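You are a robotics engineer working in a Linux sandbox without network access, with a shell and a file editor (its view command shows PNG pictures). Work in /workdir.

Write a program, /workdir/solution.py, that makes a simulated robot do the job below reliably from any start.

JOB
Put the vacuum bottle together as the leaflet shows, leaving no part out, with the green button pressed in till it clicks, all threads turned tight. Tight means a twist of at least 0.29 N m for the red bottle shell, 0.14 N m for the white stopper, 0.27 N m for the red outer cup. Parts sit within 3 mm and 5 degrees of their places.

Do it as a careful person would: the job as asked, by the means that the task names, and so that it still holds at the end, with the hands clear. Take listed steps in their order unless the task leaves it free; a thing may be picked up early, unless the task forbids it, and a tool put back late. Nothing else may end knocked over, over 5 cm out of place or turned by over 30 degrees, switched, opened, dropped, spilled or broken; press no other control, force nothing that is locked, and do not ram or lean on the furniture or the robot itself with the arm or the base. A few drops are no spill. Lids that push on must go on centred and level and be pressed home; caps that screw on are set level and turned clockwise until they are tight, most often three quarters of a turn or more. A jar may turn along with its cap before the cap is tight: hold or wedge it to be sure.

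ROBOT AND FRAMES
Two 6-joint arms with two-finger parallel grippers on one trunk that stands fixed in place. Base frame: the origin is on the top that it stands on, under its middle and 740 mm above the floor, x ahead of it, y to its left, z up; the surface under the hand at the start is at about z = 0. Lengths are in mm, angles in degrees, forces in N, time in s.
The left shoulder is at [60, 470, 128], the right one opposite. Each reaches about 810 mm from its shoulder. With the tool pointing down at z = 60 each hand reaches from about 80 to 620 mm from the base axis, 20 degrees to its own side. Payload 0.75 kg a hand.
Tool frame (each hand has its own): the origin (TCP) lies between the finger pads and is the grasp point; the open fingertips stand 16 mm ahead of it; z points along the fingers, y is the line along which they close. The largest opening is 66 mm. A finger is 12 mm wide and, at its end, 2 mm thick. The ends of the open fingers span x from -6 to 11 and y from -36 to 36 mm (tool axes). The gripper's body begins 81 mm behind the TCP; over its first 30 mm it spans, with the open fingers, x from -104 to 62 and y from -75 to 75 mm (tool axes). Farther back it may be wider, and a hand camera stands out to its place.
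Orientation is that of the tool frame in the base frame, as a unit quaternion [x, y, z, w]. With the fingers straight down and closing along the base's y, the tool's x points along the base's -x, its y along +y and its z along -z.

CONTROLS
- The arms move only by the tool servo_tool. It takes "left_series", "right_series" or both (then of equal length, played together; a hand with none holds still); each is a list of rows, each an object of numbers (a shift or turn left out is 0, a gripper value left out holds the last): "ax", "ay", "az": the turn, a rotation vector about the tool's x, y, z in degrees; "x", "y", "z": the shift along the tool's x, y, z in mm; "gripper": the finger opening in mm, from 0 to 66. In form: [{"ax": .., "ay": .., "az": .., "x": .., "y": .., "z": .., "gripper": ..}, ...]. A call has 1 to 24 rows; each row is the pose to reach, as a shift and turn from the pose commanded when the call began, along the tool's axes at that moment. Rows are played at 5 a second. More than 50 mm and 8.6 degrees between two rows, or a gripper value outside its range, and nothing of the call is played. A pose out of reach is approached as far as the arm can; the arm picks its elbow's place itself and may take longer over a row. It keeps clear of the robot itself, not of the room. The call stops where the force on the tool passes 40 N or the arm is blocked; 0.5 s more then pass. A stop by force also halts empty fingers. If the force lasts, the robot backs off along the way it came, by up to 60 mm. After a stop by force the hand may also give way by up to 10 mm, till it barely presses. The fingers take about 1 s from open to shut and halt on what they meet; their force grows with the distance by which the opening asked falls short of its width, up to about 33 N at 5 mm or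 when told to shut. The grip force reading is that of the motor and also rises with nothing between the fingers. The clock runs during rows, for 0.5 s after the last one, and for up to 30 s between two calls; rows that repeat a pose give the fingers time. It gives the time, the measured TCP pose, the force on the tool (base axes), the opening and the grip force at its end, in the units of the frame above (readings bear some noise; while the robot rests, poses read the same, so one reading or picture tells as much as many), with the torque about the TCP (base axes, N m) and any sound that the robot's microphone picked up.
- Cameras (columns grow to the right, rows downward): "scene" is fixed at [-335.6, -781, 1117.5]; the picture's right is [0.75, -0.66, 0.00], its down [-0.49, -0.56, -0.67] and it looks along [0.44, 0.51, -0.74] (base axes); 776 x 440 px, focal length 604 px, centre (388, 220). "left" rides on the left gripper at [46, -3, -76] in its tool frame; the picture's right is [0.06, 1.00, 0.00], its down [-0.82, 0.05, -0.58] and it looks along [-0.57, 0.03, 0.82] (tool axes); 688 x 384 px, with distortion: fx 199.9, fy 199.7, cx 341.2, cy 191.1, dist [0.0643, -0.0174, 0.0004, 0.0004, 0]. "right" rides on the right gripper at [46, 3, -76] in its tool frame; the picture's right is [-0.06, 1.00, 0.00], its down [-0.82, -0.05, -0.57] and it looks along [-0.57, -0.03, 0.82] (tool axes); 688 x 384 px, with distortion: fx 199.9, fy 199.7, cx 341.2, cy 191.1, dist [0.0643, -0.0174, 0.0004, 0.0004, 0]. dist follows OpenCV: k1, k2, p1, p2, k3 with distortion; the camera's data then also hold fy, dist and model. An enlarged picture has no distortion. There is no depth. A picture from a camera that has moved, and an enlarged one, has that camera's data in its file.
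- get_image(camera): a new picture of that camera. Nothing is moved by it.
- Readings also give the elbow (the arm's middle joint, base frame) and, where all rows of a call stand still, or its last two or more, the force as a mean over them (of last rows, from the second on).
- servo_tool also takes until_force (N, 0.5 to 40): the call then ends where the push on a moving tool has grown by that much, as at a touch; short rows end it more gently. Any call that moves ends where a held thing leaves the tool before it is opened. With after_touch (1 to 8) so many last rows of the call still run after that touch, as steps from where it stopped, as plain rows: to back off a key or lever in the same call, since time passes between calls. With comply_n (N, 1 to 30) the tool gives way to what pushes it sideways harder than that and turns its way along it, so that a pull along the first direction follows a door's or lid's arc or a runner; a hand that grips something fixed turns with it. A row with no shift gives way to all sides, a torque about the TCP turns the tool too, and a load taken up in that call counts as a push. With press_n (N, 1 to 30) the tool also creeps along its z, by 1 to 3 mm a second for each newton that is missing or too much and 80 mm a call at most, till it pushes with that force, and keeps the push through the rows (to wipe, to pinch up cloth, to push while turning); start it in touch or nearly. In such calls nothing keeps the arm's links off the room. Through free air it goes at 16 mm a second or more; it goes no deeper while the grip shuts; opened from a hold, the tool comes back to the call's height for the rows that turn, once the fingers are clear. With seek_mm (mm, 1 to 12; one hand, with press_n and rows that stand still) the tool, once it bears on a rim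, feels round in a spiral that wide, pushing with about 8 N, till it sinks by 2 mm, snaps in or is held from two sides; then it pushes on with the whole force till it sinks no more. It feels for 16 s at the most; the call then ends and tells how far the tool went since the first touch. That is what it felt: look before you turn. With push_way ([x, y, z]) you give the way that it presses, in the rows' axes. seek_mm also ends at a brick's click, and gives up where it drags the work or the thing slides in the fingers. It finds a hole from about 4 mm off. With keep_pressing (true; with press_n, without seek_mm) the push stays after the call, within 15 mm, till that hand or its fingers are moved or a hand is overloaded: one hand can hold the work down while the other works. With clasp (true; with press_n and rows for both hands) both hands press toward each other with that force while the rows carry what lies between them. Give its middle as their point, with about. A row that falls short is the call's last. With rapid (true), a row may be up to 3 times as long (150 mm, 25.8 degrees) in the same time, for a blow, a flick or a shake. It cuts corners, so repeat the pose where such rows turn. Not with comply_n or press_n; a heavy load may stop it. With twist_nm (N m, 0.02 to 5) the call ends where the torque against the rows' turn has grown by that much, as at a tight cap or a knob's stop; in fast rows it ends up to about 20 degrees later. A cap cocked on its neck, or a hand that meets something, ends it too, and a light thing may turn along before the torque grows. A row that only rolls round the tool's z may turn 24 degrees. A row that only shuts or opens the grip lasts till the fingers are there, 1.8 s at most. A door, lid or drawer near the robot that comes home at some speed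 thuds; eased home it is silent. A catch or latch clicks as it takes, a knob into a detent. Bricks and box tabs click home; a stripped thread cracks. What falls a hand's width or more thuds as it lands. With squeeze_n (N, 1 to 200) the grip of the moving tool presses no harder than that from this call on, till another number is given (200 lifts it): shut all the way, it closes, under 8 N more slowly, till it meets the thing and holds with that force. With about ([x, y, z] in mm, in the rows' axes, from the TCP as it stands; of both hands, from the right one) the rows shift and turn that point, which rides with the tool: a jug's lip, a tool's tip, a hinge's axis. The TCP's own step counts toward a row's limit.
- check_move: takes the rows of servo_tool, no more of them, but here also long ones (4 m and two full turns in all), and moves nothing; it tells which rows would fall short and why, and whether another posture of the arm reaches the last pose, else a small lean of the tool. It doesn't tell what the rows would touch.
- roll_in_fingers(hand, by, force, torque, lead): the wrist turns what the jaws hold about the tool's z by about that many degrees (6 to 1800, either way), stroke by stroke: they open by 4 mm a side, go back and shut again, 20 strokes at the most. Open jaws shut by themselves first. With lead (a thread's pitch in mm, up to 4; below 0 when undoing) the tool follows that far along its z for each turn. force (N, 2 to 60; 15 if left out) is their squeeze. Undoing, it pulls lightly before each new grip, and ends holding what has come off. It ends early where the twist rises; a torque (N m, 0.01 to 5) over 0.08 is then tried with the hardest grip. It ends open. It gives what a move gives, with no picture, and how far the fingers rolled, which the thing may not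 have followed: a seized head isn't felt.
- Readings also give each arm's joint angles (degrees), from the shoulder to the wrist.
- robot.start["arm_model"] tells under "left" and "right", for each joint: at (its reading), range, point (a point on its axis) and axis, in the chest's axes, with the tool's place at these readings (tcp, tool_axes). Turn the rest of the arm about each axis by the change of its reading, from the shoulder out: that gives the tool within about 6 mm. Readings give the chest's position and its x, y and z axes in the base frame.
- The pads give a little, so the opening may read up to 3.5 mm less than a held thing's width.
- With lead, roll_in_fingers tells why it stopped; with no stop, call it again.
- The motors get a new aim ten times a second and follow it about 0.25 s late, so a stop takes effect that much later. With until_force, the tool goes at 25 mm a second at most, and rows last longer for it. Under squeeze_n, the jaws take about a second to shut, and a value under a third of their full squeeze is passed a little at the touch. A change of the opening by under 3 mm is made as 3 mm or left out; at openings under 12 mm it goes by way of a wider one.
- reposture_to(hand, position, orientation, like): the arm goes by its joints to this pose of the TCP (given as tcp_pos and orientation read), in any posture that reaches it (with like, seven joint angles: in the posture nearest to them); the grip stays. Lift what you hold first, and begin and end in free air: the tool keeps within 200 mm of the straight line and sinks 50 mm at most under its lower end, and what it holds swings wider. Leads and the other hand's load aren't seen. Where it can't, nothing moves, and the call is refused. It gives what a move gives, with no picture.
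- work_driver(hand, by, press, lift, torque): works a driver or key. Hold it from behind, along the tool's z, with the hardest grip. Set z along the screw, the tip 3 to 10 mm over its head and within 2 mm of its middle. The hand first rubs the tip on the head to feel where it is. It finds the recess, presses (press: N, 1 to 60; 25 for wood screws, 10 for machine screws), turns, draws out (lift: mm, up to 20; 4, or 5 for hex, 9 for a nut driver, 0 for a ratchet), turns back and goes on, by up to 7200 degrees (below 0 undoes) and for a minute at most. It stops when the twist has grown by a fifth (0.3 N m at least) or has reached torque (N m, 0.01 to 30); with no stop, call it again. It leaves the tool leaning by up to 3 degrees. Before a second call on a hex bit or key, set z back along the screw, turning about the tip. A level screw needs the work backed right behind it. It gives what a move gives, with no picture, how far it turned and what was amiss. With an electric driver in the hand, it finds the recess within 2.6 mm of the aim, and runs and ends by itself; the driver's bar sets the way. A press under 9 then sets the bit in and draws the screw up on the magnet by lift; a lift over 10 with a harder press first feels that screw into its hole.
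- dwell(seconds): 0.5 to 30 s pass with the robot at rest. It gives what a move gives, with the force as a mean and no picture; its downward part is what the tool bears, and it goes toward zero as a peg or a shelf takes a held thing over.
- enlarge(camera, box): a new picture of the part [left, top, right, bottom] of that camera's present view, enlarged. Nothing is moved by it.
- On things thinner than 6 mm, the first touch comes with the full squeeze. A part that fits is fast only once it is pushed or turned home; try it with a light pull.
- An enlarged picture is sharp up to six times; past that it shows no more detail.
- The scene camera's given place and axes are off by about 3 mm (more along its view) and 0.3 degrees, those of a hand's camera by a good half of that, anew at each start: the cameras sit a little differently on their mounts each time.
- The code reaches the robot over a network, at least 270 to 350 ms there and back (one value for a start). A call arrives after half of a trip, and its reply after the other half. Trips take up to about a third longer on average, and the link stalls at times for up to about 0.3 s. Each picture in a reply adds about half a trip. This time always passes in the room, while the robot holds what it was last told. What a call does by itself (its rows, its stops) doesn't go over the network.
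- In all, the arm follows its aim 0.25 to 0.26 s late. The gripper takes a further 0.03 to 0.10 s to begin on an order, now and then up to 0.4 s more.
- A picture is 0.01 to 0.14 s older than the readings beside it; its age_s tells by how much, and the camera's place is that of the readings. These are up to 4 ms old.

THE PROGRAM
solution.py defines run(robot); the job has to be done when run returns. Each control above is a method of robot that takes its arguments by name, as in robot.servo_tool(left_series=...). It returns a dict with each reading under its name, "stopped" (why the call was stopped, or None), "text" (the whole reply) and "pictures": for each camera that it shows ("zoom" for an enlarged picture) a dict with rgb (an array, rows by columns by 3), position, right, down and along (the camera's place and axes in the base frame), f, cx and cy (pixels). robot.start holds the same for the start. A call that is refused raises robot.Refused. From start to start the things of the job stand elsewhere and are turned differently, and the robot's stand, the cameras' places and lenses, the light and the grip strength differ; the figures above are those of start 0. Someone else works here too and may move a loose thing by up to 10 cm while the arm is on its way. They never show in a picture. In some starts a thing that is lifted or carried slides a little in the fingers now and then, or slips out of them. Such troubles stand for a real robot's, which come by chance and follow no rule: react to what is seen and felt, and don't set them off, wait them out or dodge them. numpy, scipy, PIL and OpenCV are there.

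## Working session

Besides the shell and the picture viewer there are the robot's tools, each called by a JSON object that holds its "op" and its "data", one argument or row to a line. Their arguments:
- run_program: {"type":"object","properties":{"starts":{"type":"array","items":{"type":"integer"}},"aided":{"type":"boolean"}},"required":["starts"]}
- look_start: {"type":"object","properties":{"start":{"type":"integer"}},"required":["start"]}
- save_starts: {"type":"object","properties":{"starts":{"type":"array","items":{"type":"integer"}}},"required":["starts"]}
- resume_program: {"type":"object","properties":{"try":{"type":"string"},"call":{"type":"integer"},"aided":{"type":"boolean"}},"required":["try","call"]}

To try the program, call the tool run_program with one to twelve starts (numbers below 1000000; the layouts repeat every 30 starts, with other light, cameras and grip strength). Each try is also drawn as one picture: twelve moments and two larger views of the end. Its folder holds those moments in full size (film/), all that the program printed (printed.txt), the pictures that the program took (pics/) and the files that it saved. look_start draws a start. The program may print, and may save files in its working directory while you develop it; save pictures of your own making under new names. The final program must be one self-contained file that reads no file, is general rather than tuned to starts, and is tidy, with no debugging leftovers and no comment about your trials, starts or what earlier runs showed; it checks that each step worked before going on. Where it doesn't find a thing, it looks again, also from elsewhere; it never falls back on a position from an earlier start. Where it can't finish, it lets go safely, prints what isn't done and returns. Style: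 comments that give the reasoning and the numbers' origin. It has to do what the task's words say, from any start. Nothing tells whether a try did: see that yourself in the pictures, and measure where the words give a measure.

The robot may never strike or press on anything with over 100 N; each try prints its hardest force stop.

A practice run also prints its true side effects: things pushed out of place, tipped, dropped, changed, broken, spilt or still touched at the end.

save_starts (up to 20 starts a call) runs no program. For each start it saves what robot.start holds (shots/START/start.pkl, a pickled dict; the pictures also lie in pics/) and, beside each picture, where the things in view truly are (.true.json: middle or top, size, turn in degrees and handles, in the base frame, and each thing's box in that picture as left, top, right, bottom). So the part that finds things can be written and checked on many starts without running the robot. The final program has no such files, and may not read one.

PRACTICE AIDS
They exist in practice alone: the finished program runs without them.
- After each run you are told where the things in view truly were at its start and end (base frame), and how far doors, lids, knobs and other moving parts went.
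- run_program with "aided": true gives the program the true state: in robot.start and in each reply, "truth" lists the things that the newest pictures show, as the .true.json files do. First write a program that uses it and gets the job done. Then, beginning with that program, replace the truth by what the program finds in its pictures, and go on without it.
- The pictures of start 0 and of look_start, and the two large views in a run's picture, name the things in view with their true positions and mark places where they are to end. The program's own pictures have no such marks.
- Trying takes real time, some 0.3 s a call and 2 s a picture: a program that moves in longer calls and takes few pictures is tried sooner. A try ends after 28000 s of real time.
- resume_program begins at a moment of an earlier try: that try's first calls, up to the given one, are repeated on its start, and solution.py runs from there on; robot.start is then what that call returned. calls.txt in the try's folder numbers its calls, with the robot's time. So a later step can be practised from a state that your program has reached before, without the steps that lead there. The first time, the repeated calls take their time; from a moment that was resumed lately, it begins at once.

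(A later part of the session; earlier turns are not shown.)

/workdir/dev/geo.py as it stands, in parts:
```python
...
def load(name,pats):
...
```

View /tmp/a.png

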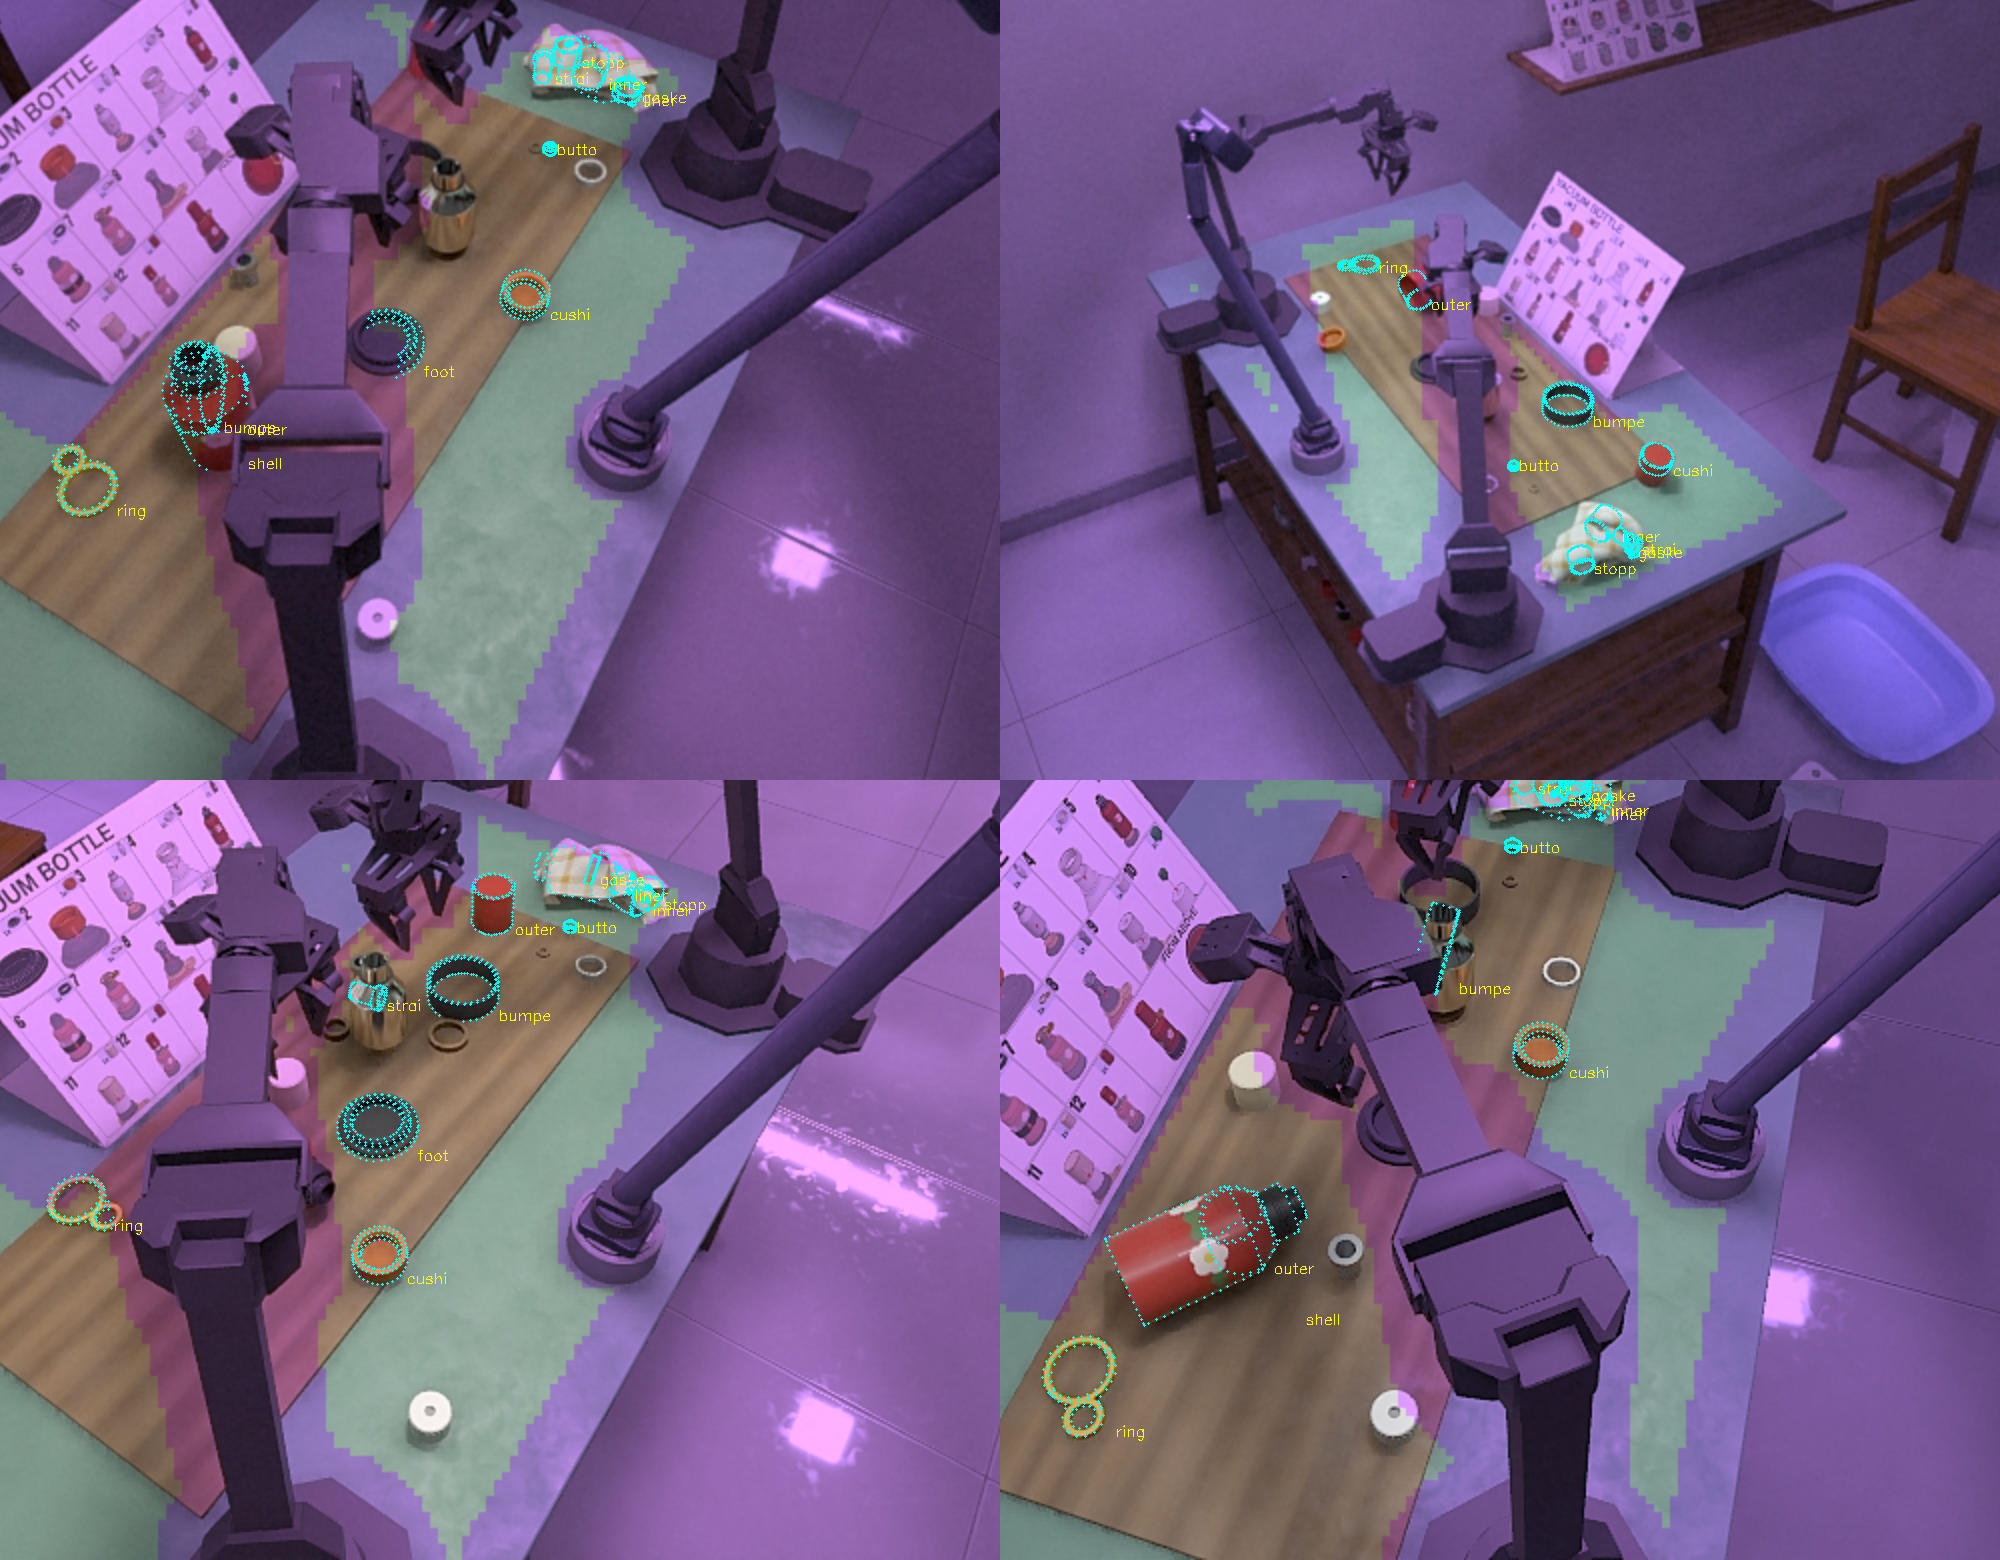

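```bash
cd /workdir && python3 - <<'E'
import json
o=[]
for s in range(30):
    T={}
    for c in('scene','left','right'):
        for t in json.load(open(f'/workdir/shots/{s}/pics/000_{c}.true.json'))['things']: T[t['name']]=t
    b=T['bottle work board']['centre'];l=[t for n,t in T.items() if 'cloth' in n]
    if l: o.append((s,int(l[0]['centre'][0]-b[0]),int(l[0]['centre'][1]-b[1]),[int(x) for x in l[0]['size']],int(l[0]['yaw'])))
print(o[:12]); import numpy as np; A=np.array([x[1:3] for x in o]);print(A.min(0),A.max(0),len(o), {n for n in T})
E
```

```text
Traceback (most recent call last):
  File "<stdin>", line 8, in <module>
KeyError: 'size'
```

```bash
cd /workdir && wc -l src/* dev/*
```

```text
    93 src/10_frames.py
   197 src/20_shapes.py
    96 src/30_arm.py
   205 src/40_view.py
   211 src/50_belief.py
   157 src/60_motion.py
   156 src/65_plan.py
   139 src/68_search.py
    50 src/70_eyes.py
   220 src/80_job.py
     5 dev/L
     3 dev/P
    49 dev/base0.py
     4 dev/base1.py
    11 dev/build.py
    49 dev/camfit.py
    42 dev/col.py
    26 dev/det0.py
    35 dev/fake.py
    58 dev/fing.py
   107 dev/geo.py
    97 dev/hooks.py
    62 dev/kin0.py
     7 dev/lay.py
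    27 dev/lib.py
    11 dev/mont.py
     6 dev/resume.py
    13 dev/seed.py
    87 dev/vis0.py
     5 dev/x1.py
    16 dev/x2.py
    67 dev/x3.py
  2311 total
```

```bash
cd /workdir && cat src/10_frames.py src/20_shapes.py src/30_arm.py
```

```text
"""Puts the vacuum bottle together in the order of its leaflet.

The arms are soft and their readings are a few degrees off, so nothing is done by readings alone.
The outlines of known shapes are fitted to the pictures, and one Kalman filter turns these fits
into the places of the parts, the cameras and the hands. Lengths are in mm, angles in radians.
"""
import itertools

import cv2
import numpy as np
from scipy.spatial import ConvexHull

DEG = np.pi / 180
EX, EY, EZ = np.eye(3)


class Setback(Exception):
    """A move did not have its effect; the step is taken up again after a new look."""


# ---------------------------------------------------------------------------------------------
# Frames: a pose is a 4 x 4 matrix, a twist is (shift, rotation vector).

def length(v):
    return np.linalg.norm(v, axis=-1)


def unit(v):
    return v / np.maximum(length(v), 1e-12)[..., None]


def cross_matrix(v):
    return np.array([[0, -v[2], v[1]], [v[2], 0, -v[0]], [-v[1], v[0], 0]])


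def angle_between(a, b):
    return np.arccos(np.clip(unit(a) @ unit(b), -1, 1))


def shift(offset):
    pose = np.eye(4)
    pose[:3, 3] = offset
    return pose


def turn(vector, about=None):
    pose = np.eye(4)
    pose[:3, :3] = cv2.Rodrigues(np.array(vector, float))[0]
    if about is not None:
        pose[:3, 3] = about - pose[:3, :3] @ about
    return pose


def swing(a, b, about=None):
    """The shortest turn that takes direction a to direction b."""
    axis = np.cross(a, b)
    return turn((unit(axis) if length(axis) > 1e-9 else EY) * angle_between(a, b), about)


def inverse(pose):
    result = np.eye(4)
    result[:3, :3] = pose[:3, :3].T
    result[:3, 3] = -pose[:3, 3] @ pose[:3, :3]
    return result


def carry(pose, points):
    return points @ pose[:3, :3].T + pose[:3, 3]


def twisted(pose, twist, point):
    """The pose after a twist about one of its own points; the twist is in the outer axes."""
    return shift(twist[:3]) @ turn(twist[3:], carry(pose, point)) @ pose


def twist_between(a, b, point=np.zeros(3)):
    """The twist that takes pose a to pose b: the inverse of twisted()."""
    m = b[:3, :3] @ a[:3, :3].T
    sine = np.array([m[2, 1] - m[1, 2], m[0, 2] - m[2, 0], m[1, 0] - m[0, 1]]) / 2
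    angle = np.arctan2(length(sine), (np.trace(m) - 1) / 2)
    return np.r_[carry(b, point) - carry(a, point), unit(sine) * angle]


def transfer(rotation, point):
    """Matrix that gives a twist about another point and in other axes."""
    matrix = np.kron(np.eye(2), rotation.T)
    matrix[:3, 3:] = -rotation.T @ cross_matrix(point)
    return matrix


def spread(shifts, turns):
    """Covariance of a pose from standard deviations in mm and degrees."""
    return np.diag(np.r_[np.broadcast_to(shifts, 3), np.broadcast_to(turns, 3) * DEG] ** 2)
# ---------------------------------------------------------------------------------------------
# Shapes. Each solid tells where rays meet it, how far points are from it and where its edges lie.

class Turned:
    """A solid of revolution about z, from its counter-clockwise (radius, height) outline."""

    MARGIN = 70  # distances are tabulated this far around the solid

    def __init__(self, outline, offset=(0, 0, 0)):
        self.outline = np.array(outline, float)
        self.offset = np.array(offset, float)
        self.sides = np.roll(self.outline, -1, 0) - self.outline
        self.normals = unit(self.sides[:, ::-1] * [1, -1])
        self.real = 2 * self.outline[:, 0] + self.sides[:, 0] > 0  # the axis is no surface
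        self.table = None

    def pierce(self, eye, rays):
        """How far each ray goes until it meets the solid: every side is a piece of a cone."""
        eye = eye - self.offset
        start, side = self.outline[self.real], self.sides[self.real]
        rise = np.where(abs(side[:, 1]) < 1e-3, 1e-3, side[:, 1])
        slope = side[:, 0] / rise
        radius, growth = start[:, 0] + slope * (eye[2] - start[:, 1]), slope * rays[:, 2:]
        a = 1 - rays[:, 2:] ** 2 - growth ** 2
        b = (rays[:, :2] @ eye[:2])[:, None] - radius * growth
        square = b * b - a * (eye[:2] @ eye[:2] - radius ** 2)
        way = (np.multiply.outer([1, -1], np.sqrt(np.maximum(square, 0))) - b) / (a + 1e-12)
        share = (eye[2] + way * rays[:, 2:] - start[:, 1]) / rise
        return np.where((square > 0) & (share >= 0) & (share <= 1) & (way > 0), way, np.inf).min((0, 2))

    def distance(self, points):
        if self.table is None:
            r, z = (self.outline.max(0) + [self.MARGIN, 2 * self.MARGIN]).astype(int)
            grid = np.stack(np.meshgrid(np.arange(2 * r), np.arange(2 * z), indexing='ij'), -1) / 2
            gap = grid[:, :, None] - [0, self.MARGIN] - self.outline[self.real]
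            sides = self.sides[self.real]
            share = np.clip((gap * sides).sum(-1) / (sides ** 2).sum(-1), 0, 1)
            self.table = length(gap - share[..., None] * sides).min(-1)
            inside = np.zeros(self.table.shape, np.uint8)
            cv2.fillPoly(inside, [np.int32(np.round(2 * (self.outline[:, ::-1] + [self.MARGIN, 0])))], 1)
            self.table[inside > 0] *= -1
        points = points - self.offset
        cells = np.int32(2 * np.c_[length(points[:, :2]), points[:, 2] + self.MARGIN] + 0.5)
        return self.table[tuple(np.clip(cells, 0, np.array(self.table.shape) - 1).T)]

    def ring(self, radius, height, step):
        angles = np.linspace(0, 2 * np.pi, max(12, int(2 * np.pi * radius / step)), endpoint=False) + height
        outward = np.c_[np.cos(angles), np.sin(angles), 0 * angles]
        return self.offset + radius * outward + height * EZ, outward[:, [1, 0, 2]] * [-1, 1, 0]

    def edges(self, eye, step):
        """Points and directions on the creases, and on the lines where the sight grazes a side."""
        eye = eye - self.offset
        found = []
        for i, (corner, side, normal) in enumerate(zip(self.outline, self.sides, self.normals)):
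            if corner[0] > 0 and normal @ self.normals[i - 1] < np.cos(20 * DEG):
                found.append(self.ring(*corner, step))
            count = int(length(side) / step + 0.5)
            cosine = (normal @ corner - normal[1] * eye[2]) / (normal[0] * length(eye[:2]) + 1e-9)
            if count and normal[0] > 0.05 and abs(cosine) < 1:
                for angle in np.arctan2(eye[1], eye[0]) + np.arccos(cosine) * np.array([1, -1]):
                    plane = np.array([[np.cos(angle), np.sin(angle), 0], EZ])
                    line = corner + np.outer((np.arange(count) + 0.5) / count, side)
                    found.append((self.offset + line @ plane, np.tile(unit(side) @ plane, (count, 1))))
        return found

    def skin(self, step):
        rings = [self.ring(*(corner + share * side), step)[0]
                 for corner, side in zip(self.outline[self.real], self.sides[self.real])
                 for share in np.linspace(0, 1, int(length(side) / step) + 1, endpoint=False)]
        return np.concatenate(rings)


class Block:
    """The convex hull of some corners; lines are the pairs of corners that show as edges."""

    def __init__(self, corners, lines=()):
        self.corners = np.array(corners, float)
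        self.hull = ConvexHull(self.corners)
        self.planes = np.unique(self.hull.equations.round(5), axis=0)
        self.lines = lines

    def pierce(self, eye, rays):
        height, closing = self.planes @ np.r_[eye, 1], rays @ self.planes[:, :3].T + 1e-12
        way = -height / closing
        enter = np.where(closing < 0, way, -np.inf).max(1)
        leave = np.where(closing > 0, way, np.inf).min(1)
        return np.where((enter < leave) & (enter > 0), enter, np.inf)

    def distance(self, points):
        return (points @ self.planes[:, :3].T + self.planes[:, 3]).max(1)

    def line(self, pair, step):
        a, b = self.corners[list(pair)]
        count = int(length(b - a) / step) + 1
        return a + np.outer((np.arange(count) + 0.5) / count, b - a), np.tile(unit(b - a), (count, 1))

    def edges(self, eye, step):
        return [self.line(pair, step) for pair in self.lines]

    def skin(self, step):
        pairs = {tuple(sorted(pair)) for face in self.hull.simplices for pair in itertools.combinations(face, 2)}
        return np.concatenate([self.corners] + [self.line(pair, step)[0] for pair in sorted(pairs)])


def box(xs, ys, zs, lines=()):
    return Block(list(itertools.product(xs, ys, zs)), lines)


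def rod(radius, height, offset=(0, 0, 0)):
    return Turned([(0, 0), (radius, 0), (radius, height), (0, height)], offset)


def tube(inner, outer, height, offset=(0, 0, 0)):
    return Turned([(inner, 0), (outer, 0), (outer, height), (inner, height)], offset)


class Shape:
    """Solids that move as one."""

    def __init__(self, *solids, step=12):
        self.solids = solids
        self.skin = np.concatenate([solid.skin(step) for solid in solids])
        self.middle = (self.skin.min(0) + self.skin.max(0)) / 2
        self.reach = length(self.skin - self.middle).max() + 1

    def pierce(self, eye, rays):
        way = np.full(len(rays), np.inf)
        near = length(np.cross(rays, self.middle - eye)) < self.reach
        if near.any():
            way[near] = np.min([solid.pierce(eye, rays[near]) for solid in self.solids], 0)
        return way

    def distance(self, points):
        gap = length(points - self.middle) - self.reach
        near = gap < Turned.MARGIN
        if near.any():
            gap[near] = np.min([solid.distance(points[near]) for solid in self.solids], 0)
        return gap

    def edges(self, eye, step):
        found = [edge for solid in self.solids for edge in solid.edges(eye, step)]
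        return np.concatenate([edge[0] for edge in found]), np.concatenate([edge[1] for edge in found])


class Part(Shape):
    """A part of the bottle. Its frame lies in the middle of its underside, z along its axis."""

    def __init__(self, colour, seat, outline, *more):
        super().__init__(Turned(outline), *more, step=8)
        self.colour = colour
        self.seat = seat  # height of its underside over that of the foot, once in place
        self.radius, self.height = np.max(outline, 0)
        self.centre = EZ * self.height / 2


# The outlines were measured in enlarged pictures of the parts; the order is the leaflet's.
PARTS = {
    'foot': Part('dark', 0, [(0, 0), (48, 0), (48, 8), (39.5, 8), (39.5, 16.8), (37.4, 20), (31.9, 20),
                             (29.9, 16.9), (29.9, 8), (0, 8)]),
    'cushion': Part('orange', 8, [(0, 0), (27, 0), (29, 1.9), (29, 24), (23.6, 24), (20.6, 19.4),
                                  (20.6, 10), (0, 10)]),
    'liner': Part('mirror', 18, [(0, 0), (18, 0), (20.2, 2), (20.2, 17), (35, 28.3), (35, 96.3), (21.2, 118.4),
                                 (21.2, 123.4), (16.4, 123.4), (16.4, 143.5), (15.2, 145), (14.3, 145),
                                 (13.2, 143), (13.2, 100), (0, 100)]),
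    'gasket': Part('white', 141.4, [(18, 0), (21, 0), (21, 11), (18, 11), (16.9, 9.4), (16.9, 1.4)]),
    'shell': Part('red', 8, [(41.1, 0), (43, 0), (43, 114.6), (28.4, 136), (24.9, 136), (24.9, 160), (16.6, 160),
                             (16.6, 171.2), (16, 172), (13.2, 172), (13.2, 157), (22, 157), (22, 138),
                             (39.7, 114), (39.7, 2)]),
    'bumper': Part('dark', 8, [(44.9, 0), (48, 0), (48, 30), (44.9, 30), (44, 27.7), (44, 0.9)]),
    'ring': Part('yellow', 143, [(26.5, 0), (31, 0), (31, 8), (26.5, 8)], tube(11, 17, 6, (44, 0, 1))),
    'strainer': Part('metal', 146, [(0, 0), (11, 0), (11.8, 0.7), (11.8, 34), (16, 34), (16, 43), (9.6, 43),
                                    (9.6, 3), (0, 3)]),
    'stopper': Part('white', 169, [(17.5, 0), (20, 0), (20, 27.3), (18.4, 29), (5.5, 29), (4.3, 26.8),
                                   (4.3, 23), (0, 23), (0, 21), (17.5, 21)]),
    'button': Part('green', 193, [(0, 0), (2.9, 0), (3.9, 0.8), (3.9, 5), (9, 5), (9, 12.7), (7.5, 14.5),
                                  (0, 14.5)]),
    'inner cup': Part('cream', 168, [(21.5, 0), (24, 0), (24, 41.8), (22, 44), (0, 44), (0, 41), (21.5, 41)]),
    'outer cup': Part('red', 151, [(26.5, 0), (29.5, 0), (29.5, 62.7), (27.6, 65), (0, 65), (0, 62), (26.5, 62)]),
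}

# The work board, with its frame on the table under its middle, and the wooden nests on it.
BOARD_TOP = 8
BOARD_HALF = np.array([185, 450])
BOX_EDGES = [(a, a + bit) for a in range(8) for bit in (1, 2, 4) if not a & bit]
NESTS = Shape(tube(21, 27, 12, (-45, -170, BOARD_TOP)), tube(12.5, 17.5, 12, (85, -100, BOARD_TOP)),
              tube(5, 9, 4, (-65, -385, BOARD_TOP)))
BOARD = Shape(box((-185, 185), (-450, 450), (0, BOARD_TOP), BOX_EDGES), *NESTS.solids)

# What stands round the board, in its frame: the leaflet on its stand (which is given 80 mm of play
# to either side), the cloth and the wall.
LEAFLET = Shape(Block([(x, y, z) for y in (-290, 290) for x, z in ((194, 0), (285, 268), (300, 268), (395, 0))]))
CLOTH = Shape(box((-175, 45), (-640, -475), (0, 75)))
WALL = Shape(box((-900, 900), (680, 900), (0, 1200)), step=500)
# The camera mast rises from the base's origin and leans back.
MAST = Shape(rod(50, 60), Block([(x + lean, y, z) for x in (-30, 30) for y in (-30, 30)
                                 for lean, z in ((0, 0), (-100, 900))]), step=100)
# ---------------------------------------------------------------------------------------------
# The arms. Joints: yaw, shoulder, elbow, roll, pitch, spin. The lengths are those of arm_model.

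SIDES = ('left', 'right')
SHOULDER = {'left': np.array([60., 470, 128]), 'right': np.array([60., -470, 128])}
READING_SIGN = {'left': np.array([-1, 1, 1, -1, 1, -1]), 'right': np.ones(6)}
JOINT_AXES = np.array([EZ, EY, EY, EZ, EY, EZ])
LINKS = np.array([[0, 0, 0], [59.55, 0, 300], [0, 0, 300], [0, 0, 0], [0, 0, 0], [0, 0, 199.8]])
# The joints' ranges less a reserve; the pitch also keeps off 0, where roll and spin fall together.
LOWEST = np.array([-150, -100, 19, -165, 14, -168]) * DEG
HIGHEST = np.array([150, 67, 170, 165, 121, 168]) * DEG
FULL_OPENING = 66


def other(side):
    return SIDES[side == 'left']


def chain(side, joints):
    """The frames of the six links, each at its joint, and of the tool."""
    pose, frames = shift(SHOULDER[side]), []
    for axis, angle, link in zip(JOINT_AXES, joints, LINKS):
        frames.append(pose @ turn(axis * angle))
        pose = frames[-1] @ shift(link)
    return frames + [pose]


def tool_pose(side, joints):
    return chain(side, joints)[-1]


def joint_twists(side, joints, point=np.zeros(3)):
    """The tool's twist about a point of the room for each joint."""
    frames = np.array(chain(side, joints)[:6])
    axes = np.einsum('nij,nj->ni', frames[:, :3, :3], JOINT_AXES)
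    return np.c_[np.cross(axes, point - frames[:, :3, 3]), axes].T


def joints_for(side, pose):
    """Joint angles with the elbow up; out of reach they are those of the stretched arm."""
    wrist = carry(pose, -LINKS[5]) - SHOULDER[side]
    upper, fore, kink = length(LINKS[1]), length(LINKS[2]), np.arctan2(LINKS[1, 0], LINKS[1, 2])
    bend = np.arccos(np.clip((wrist @ wrist - upper ** 2 - fore ** 2) / (2 * upper * fore), -1, 1))
    yaw, elbow = np.arctan2(wrist[1], wrist[0]), bend + kink
    shoulder = (np.arctan2(length(wrist[:2]), wrist[2]) - kink
                - np.arctan2(fore * np.sin(bend), upper + fore * np.cos(bend)))
    m = turn(-EY * (shoulder + elbow)) @ turn(-EZ * yaw) @ pose
    return np.array([yaw, shoulder, elbow, np.arctan2(m[1, 2], m[0, 2]), np.arccos(np.clip(m[2, 2], -1, 1)),
                     np.arctan2(m[2, 1], -m[2, 0])])


def leeway(joints):
    """The least angle by which any joint stays inside its range."""
    return min((joints - LOWEST).min(), (HIGHEST - joints).min())


# A finger, with y = 0 at the inside of its tip: a wedge whose inner face flares by 6 degrees. The
# first five corners span the three edges that the hand's camera sees against the background.
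FINGER_CORNERS = np.array([(17.83, 22.75, -30), (8.58, 2.62, 16), (8.13, 0, 16), (-0.95, 0, 16), (-19.45, 5.21, -35),
                           (-0.95, 2.6, 16), (20, 5.2, -35), (-19, 22.7, -30)])
FINGER_ROOT = np.array(list(itertools.product((-28, 28), (6.5, 26), (-43, -56)))
                       + list(itertools.product((-19, 19), (6, 25), (-33, -75))))
FINGERS = {sign: Shape(Block(FINGER_CORNERS * [1, sign, 1], [(0, 1), (2, 3), (3, 4)]),
                       Block(FINGER_ROOT * [1, sign, 1]), step=9) for sign in (1, -1)}
FINGERTIP = np.array([3.6, 0, 16])
PAD = np.array([2.5, 0, 13])  # where the fingers bear on what they hold
# Rail, camera, bracket and motors, in the tool's frame.
PALM = Shape(box((-21, 21), (-77, 77), (-100, -73)), box((20, 62), (-12, 12), (-95, -78)),
             box((-106, -25), (-23, 23), (-137, -90)), box((-38, 38), (-38, 38), (-200, -100)), step=16)
PEDESTAL = Shape(rod(75, 170, (0, 0, -128)), rod(120, 25, (0, 0, -128)), step=100)
UPPER_ARM = Shape(rod(45, 300), rod(62, 90, (35, 0, 250)), step=40)
FOREARM = Shape(rod(28, 300), rod(42, 140, (0, 0, 190)), rod(50, 90), step=30)


def hand_pieces(pose, opening):
    return [(PALM, pose)] + [(FINGERS[sign], pose @ shift(EY * sign * opening / 2)) for sign in (1, -1)]


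def arm_pieces(side, joints, opening):
    frames = chain(side, joints)
    return [(UPPER_ARM, frames[1]), (FOREARM, frames[2])] + hand_pieces(frames[6], opening)


def skin_of(pieces):
    return np.concatenate([carry(pose, shape.skin) for shape, pose in pieces])


def clearance(points, pieces):
    """The least distance from any of the points to any of the pieces."""
    low, high = points.min(0), points.max(0)
    gap = float(Turned.MARGIN)
    for shape, pose in pieces:
        middle = carry(pose, shape.middle)
        if length(middle - np.clip(middle, low, high)) - shape.reach < gap:
            gap = min(gap, shape.distance(carry(inverse(pose), points)).min())
    return gap
```

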